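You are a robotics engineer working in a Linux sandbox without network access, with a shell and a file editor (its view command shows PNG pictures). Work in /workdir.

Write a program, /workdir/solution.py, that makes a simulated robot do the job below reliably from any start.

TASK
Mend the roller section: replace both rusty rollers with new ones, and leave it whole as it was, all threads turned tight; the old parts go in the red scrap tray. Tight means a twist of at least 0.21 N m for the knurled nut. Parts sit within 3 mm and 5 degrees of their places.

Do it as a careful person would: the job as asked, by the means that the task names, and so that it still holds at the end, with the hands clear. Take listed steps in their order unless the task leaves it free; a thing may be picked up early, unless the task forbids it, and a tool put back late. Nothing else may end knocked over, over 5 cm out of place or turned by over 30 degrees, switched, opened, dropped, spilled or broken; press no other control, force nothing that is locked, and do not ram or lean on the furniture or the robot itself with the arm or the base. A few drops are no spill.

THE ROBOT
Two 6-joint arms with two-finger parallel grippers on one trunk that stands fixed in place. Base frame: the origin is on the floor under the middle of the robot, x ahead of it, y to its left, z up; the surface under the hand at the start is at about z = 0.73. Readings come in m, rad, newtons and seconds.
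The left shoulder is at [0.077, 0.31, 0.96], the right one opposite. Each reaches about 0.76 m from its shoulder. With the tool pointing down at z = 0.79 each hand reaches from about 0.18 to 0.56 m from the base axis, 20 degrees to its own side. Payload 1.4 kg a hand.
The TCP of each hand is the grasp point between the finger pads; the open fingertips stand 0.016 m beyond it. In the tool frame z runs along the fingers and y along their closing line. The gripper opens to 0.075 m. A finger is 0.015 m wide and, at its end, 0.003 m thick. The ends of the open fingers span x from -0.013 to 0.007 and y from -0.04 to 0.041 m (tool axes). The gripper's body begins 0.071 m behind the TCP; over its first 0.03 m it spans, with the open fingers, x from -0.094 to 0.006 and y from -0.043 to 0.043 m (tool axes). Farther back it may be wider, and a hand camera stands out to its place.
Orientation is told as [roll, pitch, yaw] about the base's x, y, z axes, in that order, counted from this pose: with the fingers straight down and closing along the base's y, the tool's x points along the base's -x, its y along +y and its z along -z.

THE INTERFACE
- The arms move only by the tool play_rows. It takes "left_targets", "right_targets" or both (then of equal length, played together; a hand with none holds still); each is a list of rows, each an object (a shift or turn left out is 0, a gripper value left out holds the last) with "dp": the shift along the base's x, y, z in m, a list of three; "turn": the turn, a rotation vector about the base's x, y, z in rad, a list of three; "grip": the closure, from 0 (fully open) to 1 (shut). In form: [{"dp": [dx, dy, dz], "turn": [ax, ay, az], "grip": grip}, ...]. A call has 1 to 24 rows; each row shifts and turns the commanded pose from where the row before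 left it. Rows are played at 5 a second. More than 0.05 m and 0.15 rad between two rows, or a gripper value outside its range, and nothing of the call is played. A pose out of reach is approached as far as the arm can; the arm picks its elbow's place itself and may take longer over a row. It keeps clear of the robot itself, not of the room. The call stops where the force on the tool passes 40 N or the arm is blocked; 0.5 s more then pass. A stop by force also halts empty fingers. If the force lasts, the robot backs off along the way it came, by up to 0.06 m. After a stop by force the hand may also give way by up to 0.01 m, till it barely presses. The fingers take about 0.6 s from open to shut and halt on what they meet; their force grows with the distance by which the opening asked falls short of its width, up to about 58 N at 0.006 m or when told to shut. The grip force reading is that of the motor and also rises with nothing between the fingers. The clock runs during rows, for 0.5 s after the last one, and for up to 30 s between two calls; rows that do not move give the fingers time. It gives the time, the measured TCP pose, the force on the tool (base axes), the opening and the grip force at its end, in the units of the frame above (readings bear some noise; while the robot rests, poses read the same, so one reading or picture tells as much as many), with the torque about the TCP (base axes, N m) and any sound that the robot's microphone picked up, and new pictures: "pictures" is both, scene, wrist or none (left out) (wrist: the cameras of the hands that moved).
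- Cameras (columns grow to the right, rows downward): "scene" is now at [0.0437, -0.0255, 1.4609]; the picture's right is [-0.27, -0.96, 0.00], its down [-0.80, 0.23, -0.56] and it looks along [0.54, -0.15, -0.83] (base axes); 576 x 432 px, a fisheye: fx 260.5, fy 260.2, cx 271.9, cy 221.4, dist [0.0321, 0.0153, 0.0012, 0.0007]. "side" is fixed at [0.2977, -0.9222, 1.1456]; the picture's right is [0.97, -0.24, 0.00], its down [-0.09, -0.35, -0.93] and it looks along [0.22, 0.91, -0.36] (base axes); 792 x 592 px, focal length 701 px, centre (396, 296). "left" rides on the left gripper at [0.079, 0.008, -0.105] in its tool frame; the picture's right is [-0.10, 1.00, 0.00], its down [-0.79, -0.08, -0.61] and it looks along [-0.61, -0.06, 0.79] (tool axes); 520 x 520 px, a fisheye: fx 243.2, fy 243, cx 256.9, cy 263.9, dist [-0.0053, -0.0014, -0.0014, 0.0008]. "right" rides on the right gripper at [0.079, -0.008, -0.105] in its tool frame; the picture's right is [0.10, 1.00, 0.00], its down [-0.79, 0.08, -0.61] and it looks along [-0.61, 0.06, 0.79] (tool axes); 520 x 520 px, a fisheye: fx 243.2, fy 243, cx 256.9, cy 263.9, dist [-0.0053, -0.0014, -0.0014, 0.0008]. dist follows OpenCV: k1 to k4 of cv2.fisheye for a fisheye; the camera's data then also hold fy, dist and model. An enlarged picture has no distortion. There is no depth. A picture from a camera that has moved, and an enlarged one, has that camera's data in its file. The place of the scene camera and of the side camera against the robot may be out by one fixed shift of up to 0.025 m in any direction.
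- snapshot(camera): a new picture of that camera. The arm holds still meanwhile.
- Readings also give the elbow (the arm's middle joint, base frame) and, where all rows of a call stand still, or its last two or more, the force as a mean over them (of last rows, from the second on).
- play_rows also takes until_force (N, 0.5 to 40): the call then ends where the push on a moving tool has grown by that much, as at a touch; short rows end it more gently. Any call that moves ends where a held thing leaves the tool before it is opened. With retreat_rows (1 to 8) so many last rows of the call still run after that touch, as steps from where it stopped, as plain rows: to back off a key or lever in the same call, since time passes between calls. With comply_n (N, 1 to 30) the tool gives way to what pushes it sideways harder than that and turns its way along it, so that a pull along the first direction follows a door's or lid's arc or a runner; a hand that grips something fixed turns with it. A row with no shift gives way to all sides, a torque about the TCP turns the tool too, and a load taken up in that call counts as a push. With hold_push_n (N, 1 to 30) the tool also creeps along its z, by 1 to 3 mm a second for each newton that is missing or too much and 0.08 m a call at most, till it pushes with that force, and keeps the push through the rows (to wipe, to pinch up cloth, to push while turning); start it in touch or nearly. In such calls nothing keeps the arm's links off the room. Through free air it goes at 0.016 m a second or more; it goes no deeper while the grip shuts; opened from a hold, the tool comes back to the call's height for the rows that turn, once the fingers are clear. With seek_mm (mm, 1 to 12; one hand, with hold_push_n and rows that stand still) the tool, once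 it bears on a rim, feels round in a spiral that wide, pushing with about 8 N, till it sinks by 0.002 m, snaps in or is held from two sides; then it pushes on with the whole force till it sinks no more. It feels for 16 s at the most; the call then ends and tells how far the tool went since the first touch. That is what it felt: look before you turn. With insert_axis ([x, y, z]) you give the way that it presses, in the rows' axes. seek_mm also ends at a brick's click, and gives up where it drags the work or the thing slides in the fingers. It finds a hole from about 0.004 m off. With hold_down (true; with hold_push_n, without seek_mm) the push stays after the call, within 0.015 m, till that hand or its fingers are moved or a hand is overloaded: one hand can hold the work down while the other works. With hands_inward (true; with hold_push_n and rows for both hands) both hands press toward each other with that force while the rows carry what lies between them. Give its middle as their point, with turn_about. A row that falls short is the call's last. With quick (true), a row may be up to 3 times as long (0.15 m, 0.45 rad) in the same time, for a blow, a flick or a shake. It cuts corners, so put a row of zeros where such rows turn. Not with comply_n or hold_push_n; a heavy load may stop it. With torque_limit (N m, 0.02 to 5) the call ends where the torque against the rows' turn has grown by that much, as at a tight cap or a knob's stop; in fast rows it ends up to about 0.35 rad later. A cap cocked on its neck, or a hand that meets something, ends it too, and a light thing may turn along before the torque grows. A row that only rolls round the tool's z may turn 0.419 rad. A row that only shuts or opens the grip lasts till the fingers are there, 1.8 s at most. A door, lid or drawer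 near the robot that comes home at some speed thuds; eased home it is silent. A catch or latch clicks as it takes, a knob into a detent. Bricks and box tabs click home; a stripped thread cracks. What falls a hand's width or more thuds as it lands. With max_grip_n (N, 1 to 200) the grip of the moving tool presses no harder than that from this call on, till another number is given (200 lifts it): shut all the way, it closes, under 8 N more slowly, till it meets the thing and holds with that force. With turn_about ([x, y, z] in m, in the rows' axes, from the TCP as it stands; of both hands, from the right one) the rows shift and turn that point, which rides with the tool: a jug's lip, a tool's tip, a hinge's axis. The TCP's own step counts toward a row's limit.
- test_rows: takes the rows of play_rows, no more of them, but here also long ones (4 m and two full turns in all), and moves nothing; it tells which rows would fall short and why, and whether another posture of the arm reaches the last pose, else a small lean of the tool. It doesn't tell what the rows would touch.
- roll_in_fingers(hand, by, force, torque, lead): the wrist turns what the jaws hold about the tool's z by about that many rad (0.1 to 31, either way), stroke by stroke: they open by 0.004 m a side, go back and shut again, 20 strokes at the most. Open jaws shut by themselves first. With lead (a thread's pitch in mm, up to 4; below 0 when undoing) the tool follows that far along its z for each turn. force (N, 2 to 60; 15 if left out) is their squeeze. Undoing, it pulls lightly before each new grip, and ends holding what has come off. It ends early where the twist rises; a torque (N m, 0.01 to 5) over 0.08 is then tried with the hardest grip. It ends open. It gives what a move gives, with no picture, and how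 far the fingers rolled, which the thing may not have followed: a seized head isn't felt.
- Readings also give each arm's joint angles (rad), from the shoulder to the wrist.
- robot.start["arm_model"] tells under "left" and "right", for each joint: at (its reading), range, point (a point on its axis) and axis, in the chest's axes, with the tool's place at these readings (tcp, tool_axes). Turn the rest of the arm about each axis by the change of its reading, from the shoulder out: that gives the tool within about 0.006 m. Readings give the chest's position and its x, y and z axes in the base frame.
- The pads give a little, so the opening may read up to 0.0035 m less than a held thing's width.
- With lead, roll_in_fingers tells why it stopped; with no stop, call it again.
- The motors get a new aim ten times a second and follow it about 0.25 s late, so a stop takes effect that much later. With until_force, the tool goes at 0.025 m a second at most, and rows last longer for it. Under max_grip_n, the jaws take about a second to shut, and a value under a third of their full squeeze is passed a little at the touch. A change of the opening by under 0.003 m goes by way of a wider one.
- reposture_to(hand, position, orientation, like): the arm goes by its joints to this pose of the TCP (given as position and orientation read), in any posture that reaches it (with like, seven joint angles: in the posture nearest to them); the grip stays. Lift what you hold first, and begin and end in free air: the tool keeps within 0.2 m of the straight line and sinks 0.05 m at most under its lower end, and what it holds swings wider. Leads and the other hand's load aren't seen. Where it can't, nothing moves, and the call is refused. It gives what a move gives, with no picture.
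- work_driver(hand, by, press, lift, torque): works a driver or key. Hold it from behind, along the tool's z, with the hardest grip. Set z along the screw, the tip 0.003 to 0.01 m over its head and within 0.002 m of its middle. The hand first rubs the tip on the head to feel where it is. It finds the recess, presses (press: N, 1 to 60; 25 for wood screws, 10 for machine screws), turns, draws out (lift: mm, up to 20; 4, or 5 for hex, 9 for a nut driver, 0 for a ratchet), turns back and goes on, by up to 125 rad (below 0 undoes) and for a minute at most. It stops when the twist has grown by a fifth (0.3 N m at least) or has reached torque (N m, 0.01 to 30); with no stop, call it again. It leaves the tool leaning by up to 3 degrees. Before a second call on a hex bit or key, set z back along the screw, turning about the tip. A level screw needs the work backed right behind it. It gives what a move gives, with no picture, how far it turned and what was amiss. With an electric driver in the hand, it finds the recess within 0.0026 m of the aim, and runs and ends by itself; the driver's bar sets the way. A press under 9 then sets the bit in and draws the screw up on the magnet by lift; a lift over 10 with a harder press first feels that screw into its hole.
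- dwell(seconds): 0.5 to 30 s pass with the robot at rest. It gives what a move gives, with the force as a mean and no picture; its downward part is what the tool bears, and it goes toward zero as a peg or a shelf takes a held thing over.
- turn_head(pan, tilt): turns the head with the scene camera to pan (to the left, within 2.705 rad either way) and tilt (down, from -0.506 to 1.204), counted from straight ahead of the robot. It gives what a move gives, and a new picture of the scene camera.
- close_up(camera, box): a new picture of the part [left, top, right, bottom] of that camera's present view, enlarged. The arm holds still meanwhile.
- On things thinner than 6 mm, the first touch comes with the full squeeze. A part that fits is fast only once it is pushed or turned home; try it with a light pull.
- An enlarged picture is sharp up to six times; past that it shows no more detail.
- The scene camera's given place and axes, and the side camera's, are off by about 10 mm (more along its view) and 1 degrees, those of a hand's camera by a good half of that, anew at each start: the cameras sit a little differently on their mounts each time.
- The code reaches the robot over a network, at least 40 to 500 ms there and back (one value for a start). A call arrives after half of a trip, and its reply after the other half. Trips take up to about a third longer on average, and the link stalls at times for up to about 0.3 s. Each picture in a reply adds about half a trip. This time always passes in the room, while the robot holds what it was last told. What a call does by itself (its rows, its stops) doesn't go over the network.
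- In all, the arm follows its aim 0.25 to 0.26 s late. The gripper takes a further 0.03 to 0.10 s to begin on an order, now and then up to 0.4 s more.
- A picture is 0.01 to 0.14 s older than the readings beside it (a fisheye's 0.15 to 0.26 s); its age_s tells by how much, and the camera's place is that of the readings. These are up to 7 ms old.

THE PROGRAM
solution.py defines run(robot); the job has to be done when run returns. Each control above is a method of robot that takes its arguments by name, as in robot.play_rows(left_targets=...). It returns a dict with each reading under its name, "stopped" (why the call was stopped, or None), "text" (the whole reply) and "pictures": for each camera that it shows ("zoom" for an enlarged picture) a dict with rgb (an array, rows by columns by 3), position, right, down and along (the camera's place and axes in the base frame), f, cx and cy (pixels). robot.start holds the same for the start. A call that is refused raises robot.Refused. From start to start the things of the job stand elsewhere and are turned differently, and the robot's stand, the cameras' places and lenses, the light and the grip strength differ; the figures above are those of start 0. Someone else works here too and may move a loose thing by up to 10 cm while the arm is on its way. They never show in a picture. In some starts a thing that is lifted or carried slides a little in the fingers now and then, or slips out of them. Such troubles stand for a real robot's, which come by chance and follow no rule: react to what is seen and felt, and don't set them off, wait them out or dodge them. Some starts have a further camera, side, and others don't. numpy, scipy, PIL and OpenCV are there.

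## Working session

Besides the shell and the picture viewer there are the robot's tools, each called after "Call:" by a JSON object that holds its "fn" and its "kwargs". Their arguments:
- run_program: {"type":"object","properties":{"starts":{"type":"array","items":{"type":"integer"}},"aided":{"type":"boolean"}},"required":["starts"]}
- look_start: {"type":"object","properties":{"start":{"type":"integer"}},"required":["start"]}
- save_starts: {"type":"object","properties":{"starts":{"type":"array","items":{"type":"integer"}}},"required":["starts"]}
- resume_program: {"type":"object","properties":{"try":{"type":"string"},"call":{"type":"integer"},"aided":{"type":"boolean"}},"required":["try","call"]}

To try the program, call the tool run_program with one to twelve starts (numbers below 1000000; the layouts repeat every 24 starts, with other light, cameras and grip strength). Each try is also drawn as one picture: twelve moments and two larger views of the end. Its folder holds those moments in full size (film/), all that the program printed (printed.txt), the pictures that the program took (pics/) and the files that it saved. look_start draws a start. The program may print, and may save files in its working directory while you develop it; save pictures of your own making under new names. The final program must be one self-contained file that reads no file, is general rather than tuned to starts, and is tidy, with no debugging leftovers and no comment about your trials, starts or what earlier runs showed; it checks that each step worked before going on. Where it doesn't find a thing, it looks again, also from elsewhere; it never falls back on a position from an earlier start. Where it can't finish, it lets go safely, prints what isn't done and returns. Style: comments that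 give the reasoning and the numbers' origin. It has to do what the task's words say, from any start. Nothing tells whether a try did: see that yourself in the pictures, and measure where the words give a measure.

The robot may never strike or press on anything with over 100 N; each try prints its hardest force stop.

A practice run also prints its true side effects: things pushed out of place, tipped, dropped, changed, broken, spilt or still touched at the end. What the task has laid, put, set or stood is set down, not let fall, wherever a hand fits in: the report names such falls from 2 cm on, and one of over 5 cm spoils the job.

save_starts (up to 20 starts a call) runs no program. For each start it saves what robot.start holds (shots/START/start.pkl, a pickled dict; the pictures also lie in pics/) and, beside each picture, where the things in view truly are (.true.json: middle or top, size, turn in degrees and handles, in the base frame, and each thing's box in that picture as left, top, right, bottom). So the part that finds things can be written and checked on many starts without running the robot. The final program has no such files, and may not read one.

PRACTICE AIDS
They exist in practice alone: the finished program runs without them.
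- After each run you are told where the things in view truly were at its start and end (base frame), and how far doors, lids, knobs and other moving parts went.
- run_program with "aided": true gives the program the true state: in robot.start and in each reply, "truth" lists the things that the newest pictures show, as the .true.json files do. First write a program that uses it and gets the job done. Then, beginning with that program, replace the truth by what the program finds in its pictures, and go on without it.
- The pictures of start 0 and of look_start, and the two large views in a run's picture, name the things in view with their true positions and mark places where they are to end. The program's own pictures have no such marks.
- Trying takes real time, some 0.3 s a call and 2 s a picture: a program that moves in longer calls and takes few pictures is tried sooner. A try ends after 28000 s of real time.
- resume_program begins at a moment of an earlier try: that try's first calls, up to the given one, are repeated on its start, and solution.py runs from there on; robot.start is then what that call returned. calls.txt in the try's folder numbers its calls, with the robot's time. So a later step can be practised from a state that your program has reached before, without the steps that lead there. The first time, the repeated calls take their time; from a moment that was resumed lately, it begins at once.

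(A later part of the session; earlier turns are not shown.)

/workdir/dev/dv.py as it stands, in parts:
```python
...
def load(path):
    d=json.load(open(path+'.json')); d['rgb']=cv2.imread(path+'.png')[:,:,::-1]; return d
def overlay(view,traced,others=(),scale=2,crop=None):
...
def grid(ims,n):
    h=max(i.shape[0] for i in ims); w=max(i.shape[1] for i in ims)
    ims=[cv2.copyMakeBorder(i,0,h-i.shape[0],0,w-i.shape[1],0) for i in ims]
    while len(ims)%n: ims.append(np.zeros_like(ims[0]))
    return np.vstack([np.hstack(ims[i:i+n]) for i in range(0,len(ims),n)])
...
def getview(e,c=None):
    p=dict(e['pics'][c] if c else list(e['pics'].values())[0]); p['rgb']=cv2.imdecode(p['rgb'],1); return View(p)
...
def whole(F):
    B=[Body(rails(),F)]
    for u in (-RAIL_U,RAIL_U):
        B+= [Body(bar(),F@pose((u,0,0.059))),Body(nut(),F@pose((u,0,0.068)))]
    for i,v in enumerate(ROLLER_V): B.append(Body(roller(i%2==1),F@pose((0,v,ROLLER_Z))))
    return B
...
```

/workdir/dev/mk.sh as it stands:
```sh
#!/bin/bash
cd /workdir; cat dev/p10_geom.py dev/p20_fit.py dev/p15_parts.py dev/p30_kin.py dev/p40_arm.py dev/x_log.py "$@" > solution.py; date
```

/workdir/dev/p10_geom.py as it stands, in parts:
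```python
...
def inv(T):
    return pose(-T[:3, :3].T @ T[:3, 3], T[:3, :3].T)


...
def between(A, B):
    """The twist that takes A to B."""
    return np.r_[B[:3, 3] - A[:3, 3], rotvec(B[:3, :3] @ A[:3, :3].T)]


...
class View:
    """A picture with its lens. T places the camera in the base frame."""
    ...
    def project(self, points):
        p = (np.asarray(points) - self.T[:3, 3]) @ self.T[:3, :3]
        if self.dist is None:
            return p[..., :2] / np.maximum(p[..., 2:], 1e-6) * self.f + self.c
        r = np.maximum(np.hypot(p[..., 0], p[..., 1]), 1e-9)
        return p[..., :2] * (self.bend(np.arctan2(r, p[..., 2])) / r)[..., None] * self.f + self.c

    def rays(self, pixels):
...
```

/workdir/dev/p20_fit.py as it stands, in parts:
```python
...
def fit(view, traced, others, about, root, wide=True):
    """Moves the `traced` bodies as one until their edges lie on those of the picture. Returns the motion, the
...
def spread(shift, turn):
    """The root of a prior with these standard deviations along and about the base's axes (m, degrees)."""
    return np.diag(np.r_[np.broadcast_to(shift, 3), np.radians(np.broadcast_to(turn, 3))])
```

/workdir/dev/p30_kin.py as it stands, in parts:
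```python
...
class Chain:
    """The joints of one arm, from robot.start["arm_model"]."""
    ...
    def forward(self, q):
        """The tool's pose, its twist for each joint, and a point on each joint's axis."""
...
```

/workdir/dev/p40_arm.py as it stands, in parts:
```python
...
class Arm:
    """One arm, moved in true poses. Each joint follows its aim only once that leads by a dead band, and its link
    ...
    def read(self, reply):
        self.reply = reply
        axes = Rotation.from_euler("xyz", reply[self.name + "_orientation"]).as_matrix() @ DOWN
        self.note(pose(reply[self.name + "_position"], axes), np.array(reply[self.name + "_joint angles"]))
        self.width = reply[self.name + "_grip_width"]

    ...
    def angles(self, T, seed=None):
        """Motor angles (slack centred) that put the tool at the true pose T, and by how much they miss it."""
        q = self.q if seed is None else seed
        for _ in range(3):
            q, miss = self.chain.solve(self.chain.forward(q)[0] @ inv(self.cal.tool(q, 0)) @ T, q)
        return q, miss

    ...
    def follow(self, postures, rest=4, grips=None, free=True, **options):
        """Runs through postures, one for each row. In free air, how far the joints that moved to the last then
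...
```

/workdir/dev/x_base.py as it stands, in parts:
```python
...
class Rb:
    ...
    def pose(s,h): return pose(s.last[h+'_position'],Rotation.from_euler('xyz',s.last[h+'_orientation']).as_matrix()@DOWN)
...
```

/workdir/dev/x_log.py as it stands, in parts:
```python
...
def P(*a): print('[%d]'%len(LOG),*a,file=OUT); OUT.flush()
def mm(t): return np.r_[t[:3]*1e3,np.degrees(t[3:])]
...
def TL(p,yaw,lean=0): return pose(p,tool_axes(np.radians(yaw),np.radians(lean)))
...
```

```bash
cd /workdir; cat > tmp/a.py <<'E'
exec(open('dev/dv.py').read())
cv2.imwrite('tmp/g1.png',grid([cv2.imread('tmp/r8_%d.png'%n) for n in (66,67,76,77,85,89)],3))
cv2.imwrite('tmp/g2.png',grid([cv2.imread('tmp/r8_%d.png'%n) for n in (100,101,102,104,105,106)],3))
cv2.imwrite('tmp/g3.png',grid([cv2.imread('tmp/r8_%d.png'%n) for n in (108,109,90)],3))
E
python3 tmp/a.py
```

```text
(no output)
```

View /workdir/tmp/g1.png

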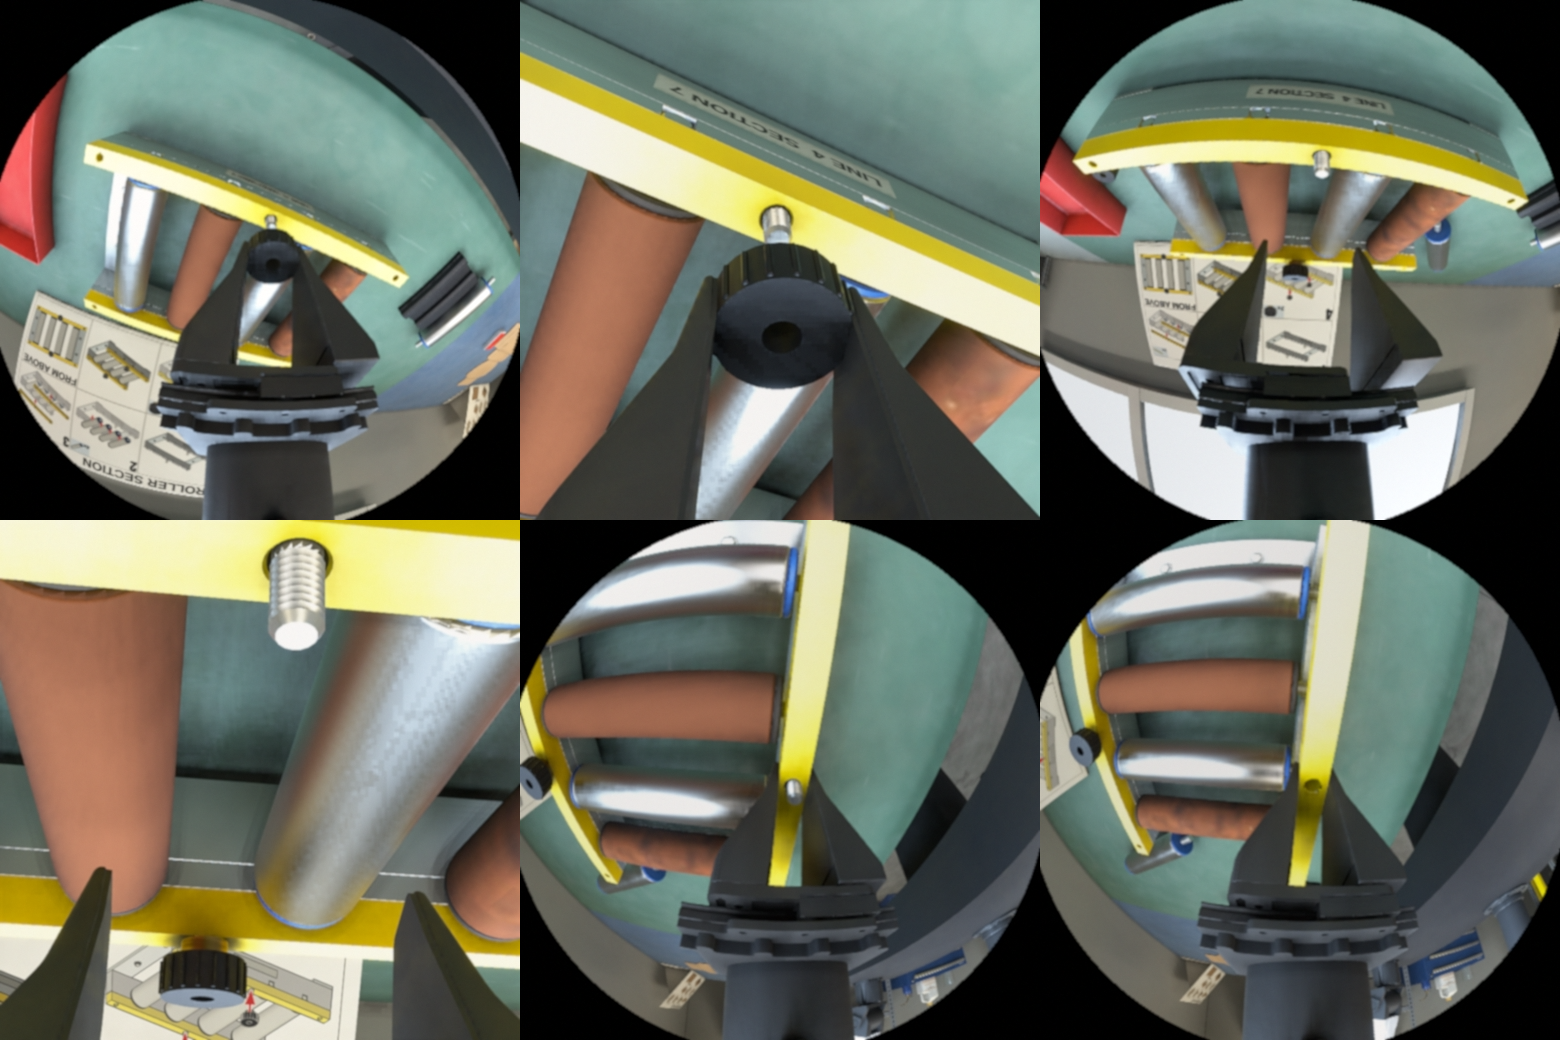

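View /workdir/tmp/g2.png

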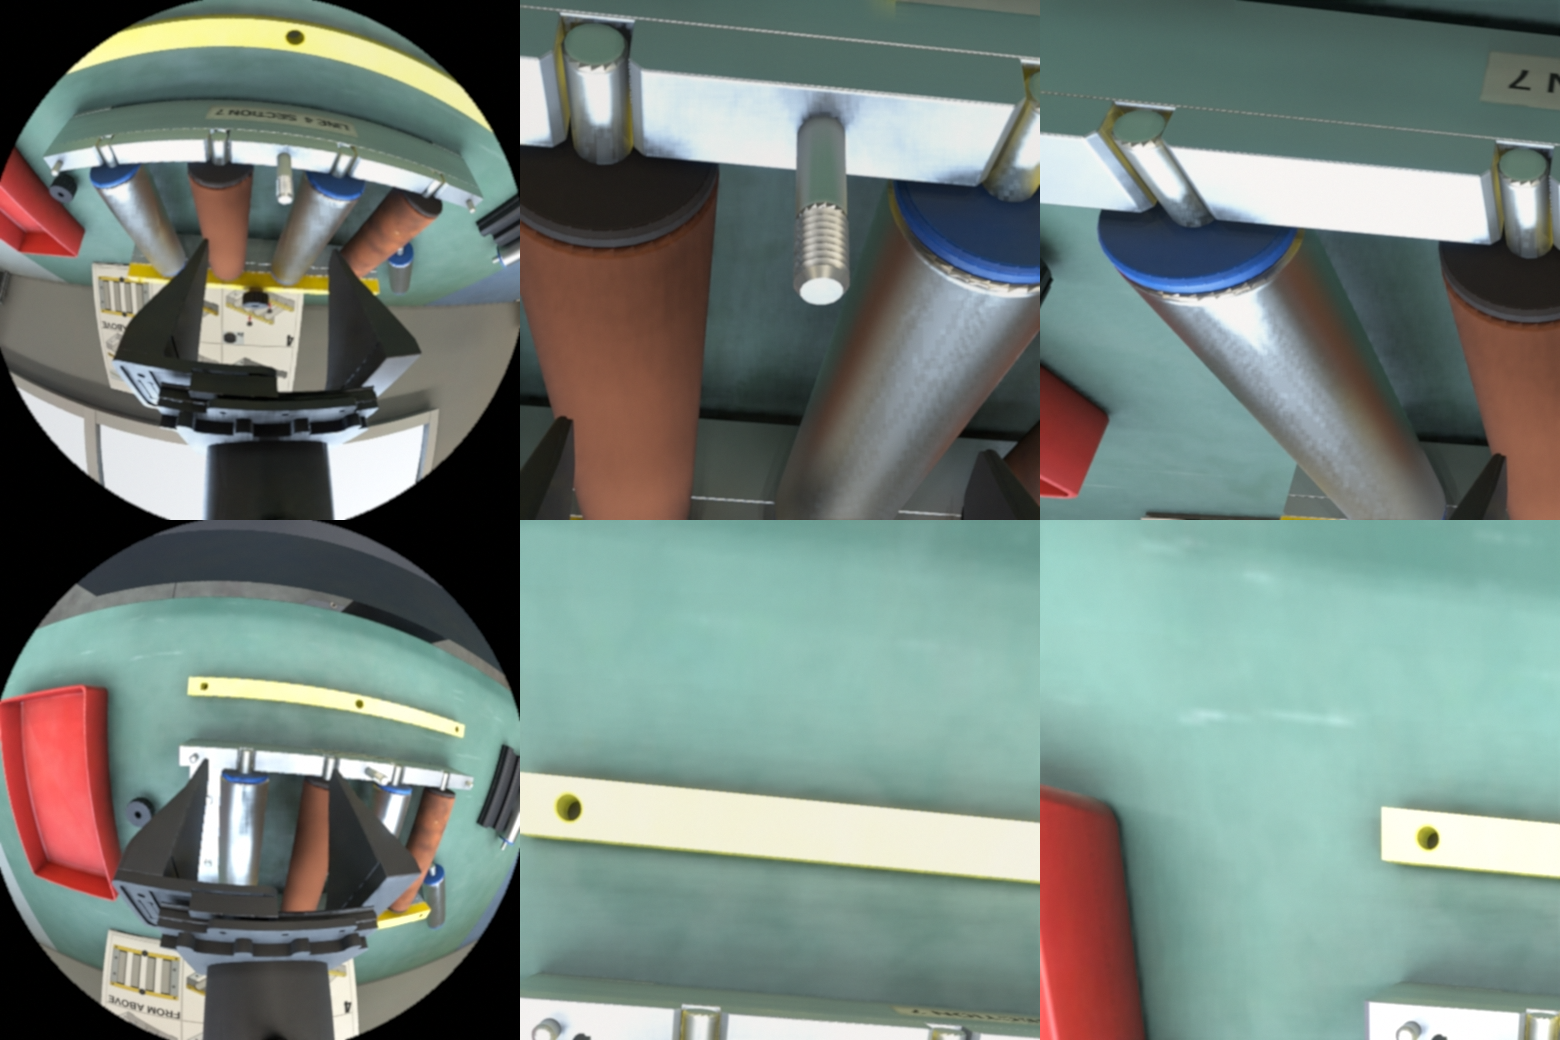

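View /workdir/tmp/g3.png

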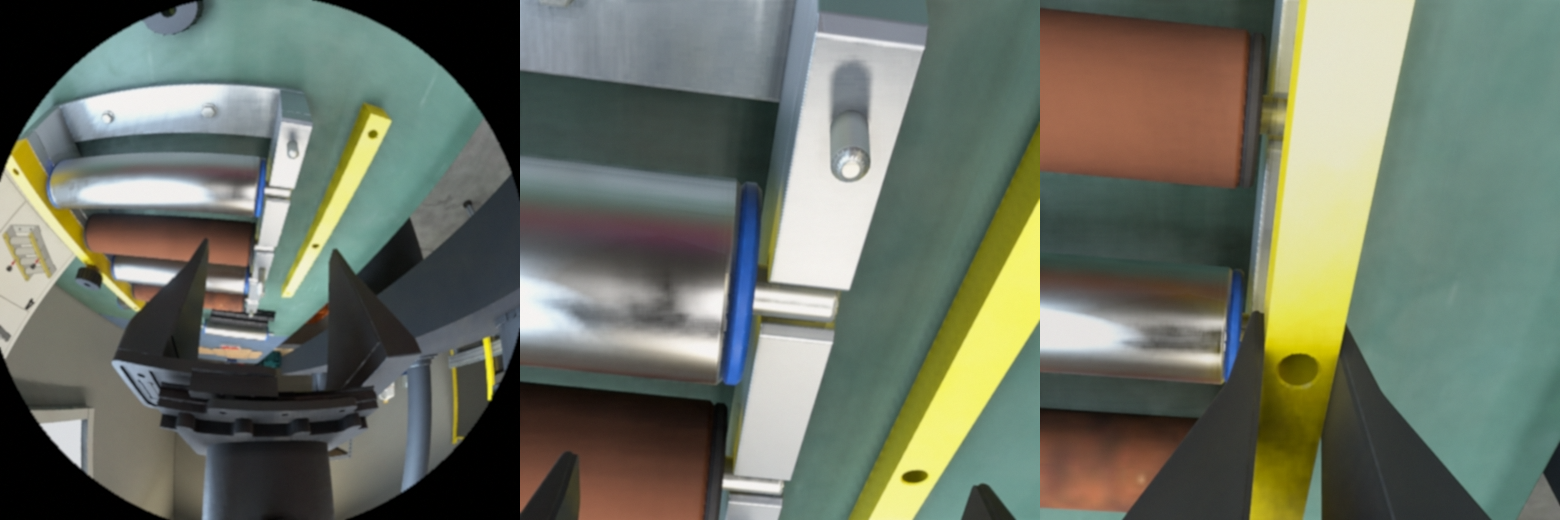

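```bash
cd /workdir; cat > tmp/a.py <<'E'
exec(open('dev/dv.py').read())
D=pickle.load(open('runs/008_start1/log.pkl','rb')); L=D['log']
c=np.mean([t['centre'] for t in D['start']['truth'] if t['name']=='guide bar'],0); F=pose((c[0],c[1],0.73)); W=whole(F)
W2=W[:2]+W[3:]; W3=W[:1]+W[3:]
def fixed(n,m,Wk):
    v=getview(L[n-1]); z=getview(L[m-1]); T0=v.T.copy()
    for s in ((0.012,3),(0.003,0.7),(0.002,0.4)):
        mo,share,_=fit(v,Wk,[],v.T[:3,3],spread(*s)); v.T=inv(mo)@v.T
    z.T=v.T@inv(T0)@z.T
    print(n,share)
    return v,z
def onplane(v,px,axis,val):
    T=inv(F)@v.T; d=v.rays(np.array(px,float))@F[:3,:3]
    return (T[:3,3]+d*((val-T[axis,3])/d[...,axis:axis+1]))*1e3
v,z=fixed(76,77,W2)
print('stud top centre/left/right',onplane(z,[(296,636-520),(275,636-520),(318,636-520)],0,-0.093))
print('cone start',onplane(z,[(268,622-520),(326,625-520)],0,-0.093))
print('hole',onplane(z,[(263,560-520),(333,563-520),(298,538-520)],2,0.068))
v,z=fixed(100,101,W3)
print('stud top',onplane(z,[(820-520,290),(798-520,290),(843-520,291),(793-520,275),(850-520,278)],0,-0.093))
print('rail top edges',onplane(z,[(700-520,74),(700-520,160),(950-520,92),(950-520,183)],2,0.05))
print('slot top',onplane(z,[(543-520,60),(640-520,70),(556-520,143),(640-520,155)],2,0.05))
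print('axle end',onplane(z,[(565-520,45),(624-520,47),(595-520,24),(595-520,67)],0,-0.1))
print('slot bottom',onplane(z,[(560-520,14),(634-520,20)],0,-0.101))
v,z=fixed(108,109,W3)
print('pin top',onplane(z,[(850-520,169),(841-520,169),(859-520,169),(831-520,163),(870-520,163)],1,-0.145))
print('pin base',onplane(z,[(834-520,127),(868-520,127)],2,0.05))
print('rail top corners',onplane(z,[(817-520,32),(924-520,46),(772-520,282),(850-520,290),(762-520,323),(833-520,329)],2,0.05))
print('cap',onplane(z,[(750-520,183),(762-520,200),(754-520,298),(735-520,383),(737-520,182),(835-520,305)],2,0.044))
print('plate',onplane(v,[(60,103),(270,90),(75,145),(272,135),(107,118),(208,111)],2,0.006))
print('plate',onplane(v,[(60,103),(270,90),(75,145),(272,135),(107,118),(208,111)],2,0.010))
cv2.imwrite('tmp/g1.png',overlay(v,W3,scale=3,crop=(0,40,420,340)))
E
python3 tmp/a.py
```

```text
76 0.7870370370370371
stud top centre/left/right [[-93.     0.33  80.51]
 [-93.    -2.61  80.81]
 [-93.     3.42  80.2 ]]
cone start [[-93.    -3.63  78.59]
 [-93.     4.55  78.25]]
hole [[-92.91  -4.54  68.  ]
 [-93.56   5.46  68.  ]
 [-97.47  -0.32  68.  ]]
100 0.6893203883495146
stud top [[-93.     0.37  80.32]
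 [-93.    -2.75  80.64]
 [-93.     3.65  80.16]
 [-93.    -3.49  78.11]
 [-93.     4.69  77.79]]
rail top edges [[-100.89  -18.59   50.  ]
 [ -85.1   -17.9    50.  ]
 [-101.98   18.03   50.  ]
 [ -85.13   23.89   50.  ]]
slot top [[-100.65  -41.19   50.  ]
 [-100.58  -27.28   50.  ]
 [ -85.85  -41.22   50.  ]
 [ -84.98  -27.72   50.  ]]
axle end [[-100.    -38.66   45.67]
 [-100.    -30.1    44.86]
 [-100.    -34.82   40.59]
 [-100.    -33.86   49.57]]
slot bottom [[-101.    -39.9    40.57]
 [-101.    -29.     40.24]]
108 0.6670951156812339
pin top [[ -93.49 -145.     59.57]
 [ -92.12 -145.     59.82]
 [ -94.86 -145.     59.32]
 [ -90.63 -145.     58.72]
 [ -96.59 -145.     57.62]]
pin base [[ -91.21 -144.98   50.  ]
 [ -96.39 -145.65   50.  ]]
rail top corners [[ -85.87 -158.32   50.  ]
 [-101.04 -158.33   50.  ]
 [ -86.27 -112.59   50.  ]
 [-101.48 -112.75   50.  ]
 [ -85.83 -101.4    50.  ]
 [-100.53 -101.87   50.  ]]
cap [[ -79.8  -128.97   44.  ]
 [ -82.36 -125.81   44.  ]
 [ -83.87 -102.11   44.  ]
 [ -82.74  -74.23   44.  ]
 [ -77.5  -128.87   44.  ]
 [-100.87 -102.62   44.  ]]
plate [[  82.69 -161.7     6.  ]
 [ -79.49 -158.49    6.  ]
 [  85.   -116.71    6.  ]
 [ -85.44 -123.04    6.  ]
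 [  40.81 -138.53    6.  ]
 [ -39.88 -139.09    6.  ]]
plate [[  78.64 -163.12   10.  ]
 [ -79.34 -159.99   10.  ]
 [  80.9  -119.29   10.  ]
 [ -85.14 -125.46   10.  ]
 [  37.85 -140.55   10.  ]
 [ -40.75 -141.09   10.  ]]
```

View /workdir/tmp/g1.png

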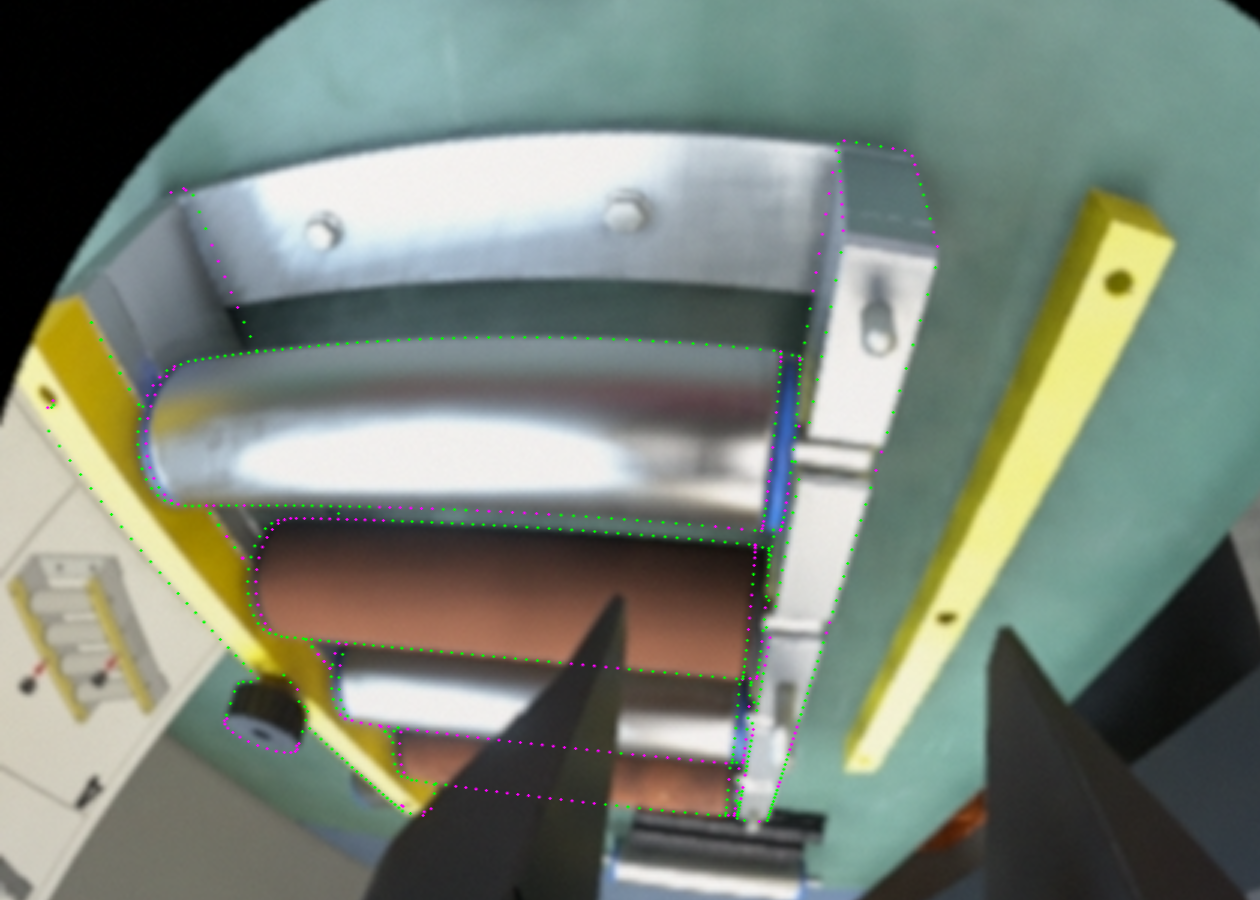

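```bash
cd /workdir; ls -la --time-style=full-iso runs/008_start1 runs/008_start17 | cut -c24-120; ls -la --time-style=full-iso solution.py; ls -la --time-style=full-iso runs/008_start1/pics | sed -n '4p;5p;$p' | cut -c24-120;  ls -la --time-style=full-iso runs/008_start17/pics | sed -n '4p;5p;$p' | cut -c24-120; nproc; ps aux | head -20 | cut -c1-150; df -h /workdir | tail -1
```

```text
t     4096 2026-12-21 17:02:22.255758823 +0000 .
t     4096 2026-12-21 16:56:00.591745174 +0000 ..
t     2215 1970-01-01 00:00:00.000000000 +0000 calls.txt
t     4096 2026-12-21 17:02:22.223758822 +0000 film
t  1176379 1970-01-01 00:00:00.000000000 +0000 film.png
t 11416163 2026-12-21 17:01:56.351757897 +0000 log.pkl
t     6515 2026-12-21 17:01:54.599757834 +0000 out.txt
t     4096 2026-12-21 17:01:56.322650738 +0000 pics
t        0 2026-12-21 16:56:01.044914005 +0000 printed.txt
t    37479 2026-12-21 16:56:00.406403564 +0000 solution.py



t     4096 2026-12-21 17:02:57.615760088 +0000 .
t     4096 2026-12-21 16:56:00.591745174 +0000 ..
t     2263 1970-01-01 00:00:00.000000000 +0000 calls.txt
t     4096 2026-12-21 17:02:57.595760087 +0000 film
t  1138566 1970-01-01 00:00:00.000000000 +0000 film.png
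t 11745630 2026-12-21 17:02:31.815759165 +0000 log.pkl
t     6692 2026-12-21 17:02:29.775759092 +0000 out.txt
t     4096 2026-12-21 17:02:31.776145388 +0000 pics
t        0 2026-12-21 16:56:01.229706817 +0000 printed.txt
t    37479 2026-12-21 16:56:00.596432979 +0000 solution.py
-rw-r--r-- 1 agent agent 37479 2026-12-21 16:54:28.679741887 +0000 solution.py
t    276 1970-01-01 00:00:00.000000000 +0000 000_left.json
t 324934 1970-01-01 00:00:00.000000000 +0000 000_left.png
t 300575 1970-01-01 00:00:00.000000000 +0000 137_zoom.png
t    275 1970-01-01 00:00:00.000000000 +0000 000_left.json
t 319393 1970-01-01 00:00:00.000000000 +0000 000_left.png
t 310665 1970-01-01 00:00:00.000000000 +0000 143_zoom.png
2
USER       PID %CPU %MEM    VSZ   RSS TTY      STAT START   TIME COMMAND
root         1  0.2  0.2  62068 11164 ?        S<Ll 16:20   0:05 /process_api --firecracker-init --addr 0.0.0.0:2024 --max-ws-buffer-size 32768 --bloc
root         2  0.0  0.0      0     0 ?        S    16:20   0:00 [kthreadd]
root         3  0.0  0.0      0     0 ?        S    16:20   0:00 [pool_workqueue_release]
root         4  0.0  0.0      0     0 ?        I<   16:20   0:00 [kworker/R-rcu_gp]
root         5  0.0  0.0      0     0 ?        I<   16:20   0:00 [kworker/R-sync_wq]
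root         6  0.0  0.0      0     0 ?        I<   16:20   0:00 [kworker/R-kvfree_rcu_reclaim]
root         7  0.0  0.0      0     0 ?        I<   16:20   0:00 [kworker/R-slub_flushwq]
root         8  0.0  0.0      0     0 ?        I<   16:20   0:00 [kworker/R-netns]
root        10  0.0  0.0      0     0 ?        I<   16:20   0:00 [kworker/0:0H-events_highpri]
root        12  0.0  0.0      0     0 ?        I    16:20   0:00 [kworker/u8:0-flush-254:0]
root        13  0.0  0.0      0     0 ?        I<   16:20   0:00 [kworker/R-mm_percpu_wq]
root        14  0.0  0.0      0     0 ?        S    16:20   0:00 [ksoftirqd/0]
root        15  0.0  0.0      0     0 ?        I    16:20   0:00 [rcu_preempt]
root        16  0.0  0.0      0     0 ?        S    16:20   0:00 [rcu_exp_par_gp_kthread_worker/0]
root        17  0.0  0.0      0     0 ?        S    16:20   0:00 [rcu_exp_gp_kthread_worker]
root        18  0.0  0.0      0     0 ?        S    16:20   0:00 [migration/0]
root        19  0.0  0.0      0     0 ?        I<   16:20   0:00 [kworker/R-vmap_drain]
root        20  0.0  0.0      0     0 ?        I<   16:20   0:00 [kworker/R-vmap_drain_helpers]
root        21  0.0  0.0      0     0 ?        S    16:20   0:00 [cpuhp/0]
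/dev/vda        252G  1.7G   80G   2% /
```

```bash
cd /workdir; cat shots/0/pics/000_scene.true.json | python3 -c "
import json,sys
d=json.load(sys.stdin)
for t in (d if isinstance(d,list) else d.get('things',d)): print(t)
" | cut -c1-260; cat runs/008_start1/printed.txt | tail -30 | cut -c1-250
```

```text
{'name': 'steel roller', 'centre': [0.521, 0.363, 0.75], 'size': [0.04, 0.2, 0.04], 'yaw': -90.0, 'tilt': 0, 'foot_top_z': [0.73, 0.77], 'box': [119, 225, 135, 277]}
{'name': 'steel roller', 'centre': [0.495, -0.055, 0.774], 'size': [0.04, 0.2, 0.04], 'yaw': -90.0, 'tilt': 0, 'foot_top_z': [0.754, 0.794], 'box': [236, 198, 258, 250]}
{'name': 'steel roller', 'centre': [0.502, 0.174, 0.758], 'size': [0.04, 0.2, 0.04], 'yaw': -125.0, 'tilt': 0, 'foot_top_z': [0.738, 0.778], 'box': [160, 214, 196, 268]}
{'name': 'steel roller', 'centre': [0.495, -0.195, 0.774], 'size': [0.04, 0.2, 0.04], 'yaw': -90.0, 'tilt': 0, 'foot_top_z': [0.754, 0.794], 'box': [277, 188, 304, 237]}
{'name': 'guide bar', 'centre': [0.402, -0.09, 0.789], 'size': [0.32, 0.016, 0.018], 'yaw': -90.0, 'tilt': 0, 'foot_top_z': [0.78, 0.798], 'box': [211, 224, 318, 259]}
{'name': 'guide bar', 'centre': [0.588, -0.09, 0.789], 'size': [0.32, 0.016, 0.018], 'yaw': -90.0, 'tilt': 0, 'foot_top_z': [0.78, 0.798], 'box': [203, 181, 298, 209]}
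{'name': 'knurled nut', 'centre': [0.402, -0.09, 0.808], 'size': [0.03, 0.03, 0.021], 'yaw': -90.0, 'tilt': 0, 'foot_top_z': [0.798, 0.819], 'box': [260, 231, 271, 244]}
{'name': 'knurled nut', 'centre': [0.588, -0.09, 0.808], 'size': [0.03, 0.03, 0.021], 'yaw': -90.0, 'tilt': 0, 'foot_top_z': [0.798, 0.819], 'box': [245, 185, 255, 194]}
{'name': 'rusty roller', 'centre': [0.495, 0.015, 0.774], 'size': [0.04, 0.2, 0.04], 'yaw': -90.0, 'tilt': 0, 'foot_top_z': [0.754, 0.794], 'box': [216, 203, 236, 256]}
{'name': 'rusty roller', 'centre': [0.495, -0.125, 0.774], 'size': [0.04, 0.2, 0.04], 'yaw': -90.0, 'tilt': 0, 'foot_top_z': [0.754, 0.794], 'box': [257, 193, 282, 244]}
{'name': 'red scrap tray', 'top': [0.465, -0.425, 0.733], 'size': [0.148, 0.238], 'yaw': -90.0}
{'name': 'scrap tray', 'centre': [0.465, -0.425, 0.752], 'size': [0.16, 0.25, 0.045], 'yaw': -90.0, 'tilt': 0, 'foot_top_z': [0.73, 0.775], 'box': [325, 171, 394, 246]}
{'name': 'spare reflector', 'centre': [0.445, 0.735, 0.739], 'size': [0.082, 0.052, 0.018], 'yaw': 10.0, 'tilt': 0, 'foot_top_z': [0.73, 0.748], 'box': [37, 276, 52, 304]}
{'name': 'roller cradle', 'centre': [0.523, 0.204, 0.74], 'size': [0.15, 0.14, 0.02], 'yaw': -125.0, 'tilt': 0, 'foot_top_z': [0.73, 0.75], 'box': [143, 215, 200, 267]}
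{'name': 'leaflet', 'centre': [0.747, -0.168, 0.863], 'size': [0.42, 0.193, 0.265], 'yaw': -82.0, 'tilt': 0, 'foot_top_z': [0.73, 0.995], 'box': [187, 90, 311, 199]}
```

```bash
cd /workdir; cat > tmp/a.py <<'E'
exec(open('dev/dv.py').read())
np.set_printoptions(precision=4)
s=pickle.load(open('shots/0/start.pkl','rb'))
for n in ('left','right'):
    c=Chain(s['arm_model'][n],pose(s['chest position'],np.transpose(s['chest axes'])))
    T,J,p=c.forward(np.zeros(6)); print(n,'\n',np.hstack([p,J[3:].T,c.range]),'\n',T[:3])
names={}
np.set_printoptions(precision=2)
for k in range(24):
    s=pickle.load(open(f'shots/{k}/start.pkl','rb'))
    tt=[]
    for f in glob.glob(f'shots/{k}/pics/*.true.json'):
        d=json.load(open(f)); tt+= d if isinstance(d,list) else d['things']
    o={}
    for t in tt:
        names.setdefault(t['name'],set()).add(k)
        if t['name'] in('leaflet','roller cradle','scrap tray','spare reflector'): o[t['name'][:4]]=(*np.round(t['centre'][:2],2).tolist(),t['yaw'])
    print(k,np.array(s['left_position']),np.array(s['right_position']),np.array(s['head pan, tilt']),o)
print({k:len(v) for k,v in names.items()})
cv2.imwrite('tmp/g1.png',grid([cv2.imread(f'shots/{k}/pics/000_scene.png') for k in (4,10,21,13,20,18)],3))
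E
python3 tmp/a.py
```

```text
left 
 [[ 0.0599  0.2999  0.9191  0.      0.     -1.     -2.5831  3.0194]
 [ 0.0799  0.2999  0.96   -0.      1.      0.     -1.5359  2.0595]
 [ 0.0799  0.2998  1.224  -0.      1.      0.      0.0349  3.0543]
 [ 0.0199  0.2999  1.4689 -0.      1.      0.     -1.5359  1.5359]
 [-0.0196  0.2999  1.543  -1.     -0.      0.      0.0349  3.1067]
 [ 0.0199  0.2647  1.5429  0.      1.     -0.     -2.0595  2.0595]] 
 [[ 1.      0.0001 -0.      0.0639]
 [-0.      0.     -1.      0.1337]
 [-0.0001  1.      0.      1.5429]]
right 
 [[ 0.0599 -0.3001  0.9191  0.      0.      1.     -2.5831  3.0194]
 [ 0.0799 -0.3001  0.96    0.      1.      0.     -1.5359  2.0595]
 [ 0.0799 -0.3001  1.224   0.      1.     -0.      0.0349  3.0543]
 [ 0.0199 -0.3001  1.469   0.      1.     -0.     -1.5359  1.5359]
 [-0.0196 -0.3001  1.543   1.     -0.     -0.0001  0.0349  3.1067]
 [ 0.0199 -0.2648  1.543   0.0001  1.      0.     -2.0595  2.0595]] 
 [[ 1.     -0.      0.      0.0639]
 [-0.     -0.      1.     -0.1338]
 [-0.     -1.     -0.      1.5429]]
0 [0.27 0.45 0.98] [ 0.34 -0.2   0.98] [-0.28  0.98] {'scra': (0.46, -0.42, -90.0), 'spar': (0.44, 0.74, 10.0), 'roll': (0.52, 0.2, -125.0), 'leaf': (0.75, -0.17, -82.0)}
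1 [0.27 0.04 0.98] [ 0.3  -0.31  0.98] [-0.06  0.94] {'roll': (0.32, 0.17, -98.0), 'scra': (0.36, -0.52, -90.0), 'leaf': (0.71, -0.3, -87.0)}
2 [0.29 0.16 0.98] [ 0.3  -0.14  0.98] [0.36 1.16] {'roll': (0.42, 0.28, -90.0), 'scra': (0.42, -0.38, -90.0)}
3 [0.26 0.09 1.01] [ 0.34 -0.2   0.98] [-0.19  0.96] {'scra': (0.46, -0.42, -90.0), 'roll': (0.46, 0.23, -90.0)}
4 [0.27 0.05 0.98] [ 0.32 -0.24  0.98] [-0.17  0.8 ] {'roll': (0.52, 0.18, -90.0), 'scra': (0.52, -0.48, -90.0)}
5 [0.27 0.06 0.98] [ 0.31 -0.29  0.98] [-0.32  1.2 ] {'roll': (0.49, 0.1, -62.0), 'scra': (0.46, -0.52, -90.0)}
6 [0.28 0.43 1.01] [ 0.29 -0.17  0.98] [-0.09  1.13] {'scra': (0.42, -0.42, -90.0), 'spar': (0.4, 0.74, 10.0), 'roll': (0.55, 0.24, -88.0)}
7 [0.3  0.15 0.98] [ 0.32 -0.1   0.98] [-0.19  1.07] {'roll': (0.46, 0.29, -102.0), 'scra': (0.36, -0.38, -90.0), 'leaf': (0.67, -0.1, -78.0)}
8 [0.27 0.04 0.98] [ 0.3  -0.26  0.98] [0.13 0.86] {'roll': (0.36, 0.18, -90.0), 'scra': (0.36, -0.48, -90.0), 'leaf': (0.69, -0.13, -92.0)}
9 [0.29 0.16 0.98] [ 0.31 -0.12  0.98] [-0.04  1.02] {'scra': (0.42, -0.32, -90.0), 'roll': (0.45, 0.37, -87.0), 'leaf': (0.71, -0.09, -85.0)}
10 [0.34 0.38 0.98] [0.27 0.06 0.98] [0.19 0.71] {'roll': (0.2, 0.6, -45.0), 'leaf': (0.68, 0.6, -39.0)}
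11 [0.26 0.09 1.02] [ 0.33 -0.22  0.98] [-0.16  1.06] {'scra': (0.42, -0.42, -90.0), 'roll': (0.42, 0.23, -90.0)}
12 [0.29 0.16 1.01] [ 0.31 -0.11  0.98] [0.37 1.2 ] {'scra': (0.42, -0.32, -90.0), 'roll': (0.39, 0.36, -80.0), 'leaf': (0.67, -0.07, -90.0)}
13 [0.31 0.11 0.98] [ 0.31 -0.13  0.98] [-0.3   0.77] {'roll': (0.37, 0.32, -98.0), 'scra': (0.42, -0.38, -90.0), 'leaf': (0.67, 0.03, -92.0)}
14 [0.31 0.12 0.98] [ 0.3  -0.14  1.  ] [-0.29  0.96] {'roll': (0.32, 0.27, -72.0), 'scra': (0.36, -0.42, -90.0), 'leaf': (0.7, -0.22, -90.0)}
15 [0.29 0.16 0.98] [ 0.27 -0.45  0.97] [-0.07  1.2 ] {'scra': (0.42, -0.38, -90.0), 'roll': (0.42, 0.28, -90.0)}
16 [0.3  0.15 1.  ] [ 0.3  -0.14  1.01] [-0.15  1.15] {'roll': (0.41, 0.3, -101.0), 'scra': (0.46, -0.38, -90.0)}
17 [0.26 0.07 0.98] [ 0.32 -0.24  1.02] [-0.39  0.75] {'roll': (0.48, 0.13, -91.0), 'scra': (0.42, -0.48, -90.0)}
18 [0.3  0.14 0.98] [ 0.3  -0.13  0.98] [-0.39  1.2 ] {'roll': (0.47, 0.3, -95.0), 'scra': (0.46, -0.38, -90.0)}
19 [0.27 0.05 0.98] [ 0.34 -0.2   0.98] [0.04 0.7 ] {'roll': (0.46, 0.2, -68.0), 'scra': (0.36, -0.48, -90.0), 'leaf': (0.72, -0.13, -93.0)}
20 [0.27 0.06 0.98] [ 0.32 -0.23  0.98] [-0.41  1.2 ] {'roll': (0.5, 0.17, -68.0), 'scra': (0.42, -0.48, -90.0)}
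21 [0.28 0.32 1.01] [0.27 0.04 0.98] [0.36 0.79] {'roll': (0.26, 0.48, -52.0)}
22 [0.3  0.15 0.98] [ 0.32 -0.1   0.98] [-0.31  0.93] {'roll': (0.45, 0.32, -90.0), 'scra': (0.46, -0.38, -90.0)}
23 [0.31 0.13 0.98] [ 0.34 -0.21  0.98] [-0.18  0.89] {'roll': (0.42, 0.23, -90.0), 'scra': (0.42, -0.42, -90.0)}
{'steel roller': 24, 'guide bar': 24, 'knurled nut': 24, 'rusty roller': 24, 'red scrap tray': 24, 'scrap tray': 22, 'spare reflector': 2, 'roller cradle': 24, 'leaflet': 10, 'divider': 1}
```

View /workdir/tmp/g1.png

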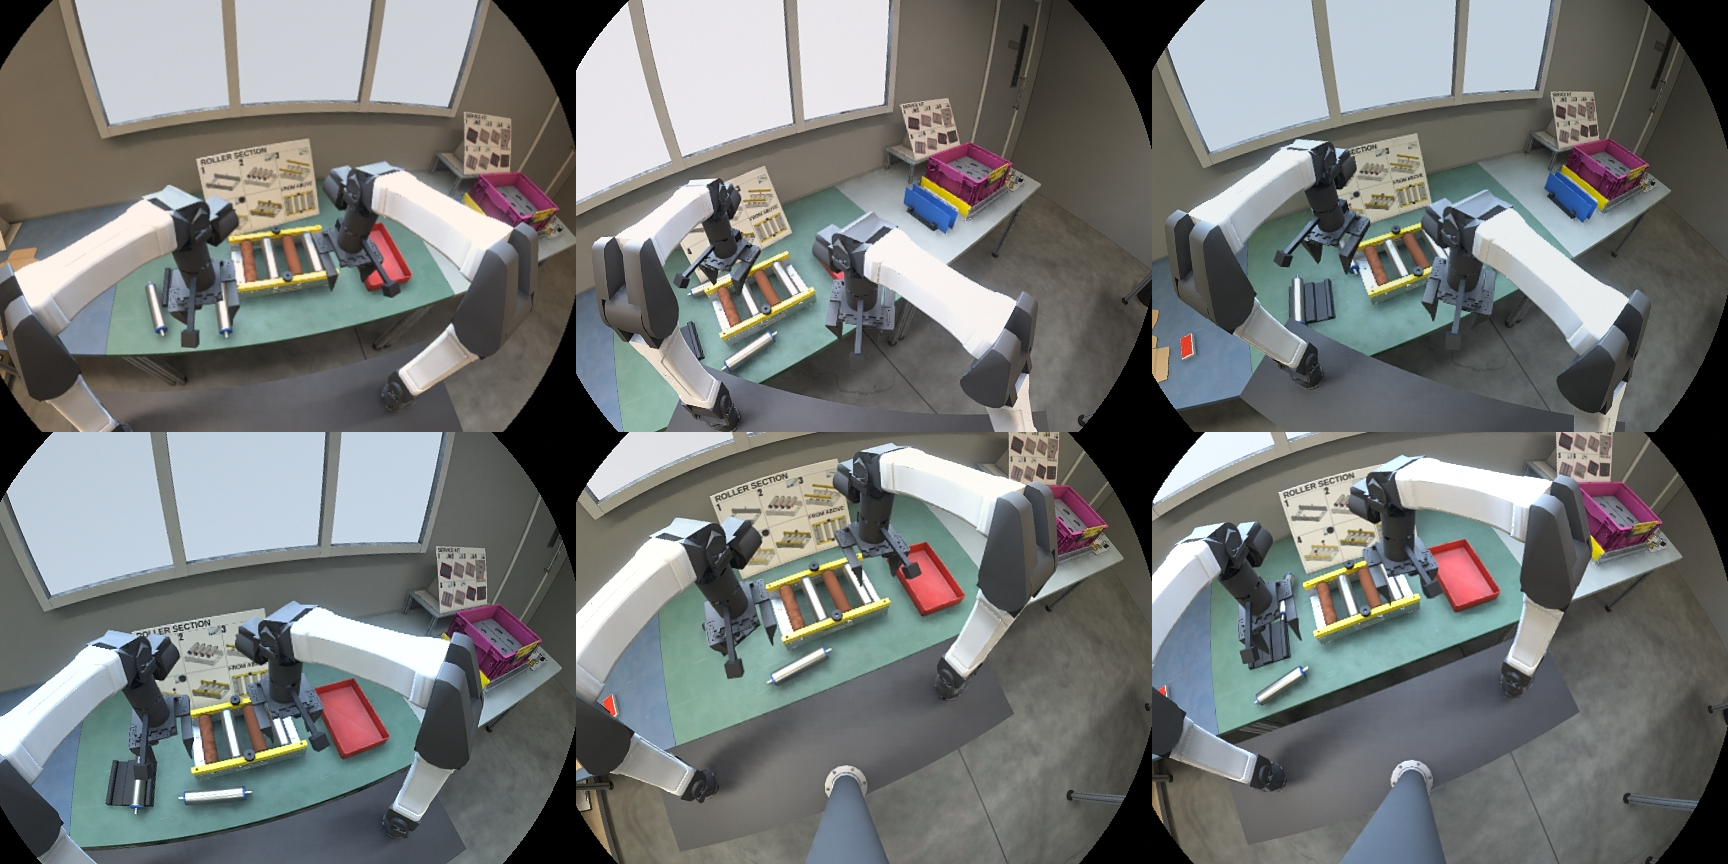

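```bash
cd /workdir; cat > dev/e5.py <<'E'
def main(r):
    A=Arm(r,'right'); Lf=Arm(r,'left')
    for a,s in ((Lf,1),(A,-1)):
        q1=a.angles(TL([0.06+0.3*np.cos(1.3),s*(0.3+0.3*np.sin(1.3)),1.02],s*75),seed=a.q)[0]
        a.follow([a.q+(q1-a.q)*(i+1)/12 for i in range(12)],rest=1)
        P(a.reply['stopped'],a.q,mm(between(a.tool,a.chain.forward(q1)[0])))
    r.tag='scene'
    v=View(r.turn_head(pan=0.1,tilt=1.0)['pictures']['scene'])
    for y0,y1 in ((-0.65,-0.15),(-0.25,0.3),(0.2,0.8)):
        p=v.project(np.array([(x,y,0.75) for x in (0.15,0.45,0.78) for y in (y0,y1)]))
        lo,hi=np.maximum(p.min(0),0),np.minimum(p.max(0),[575,431])
        r.close_up(camera='scene',box=[int(lo[0]),int(lo[1]),int(hi[0]),int(hi[1])])
    q=A.q.copy()
    rep=r.reposture_to(hand='right',position=A.reply['right_position'],orientation=A.reply['right_orientation']); A.read(rep)
    P('repost',(A.q-q)*1e3,rep['time'],rep['text'][:300])
    A.aim=q.copy()
    for s in (1,-1):
        A.follow([A.q+s*0.02*(i+1) for i in range(4)],free=False); P((A.aim-A.q)*1e3,A.reply['right_contact_force'],A.reply['right_torque'])
E
bash dev/mk.sh dev/e5.py
```

```text
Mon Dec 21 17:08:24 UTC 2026
```

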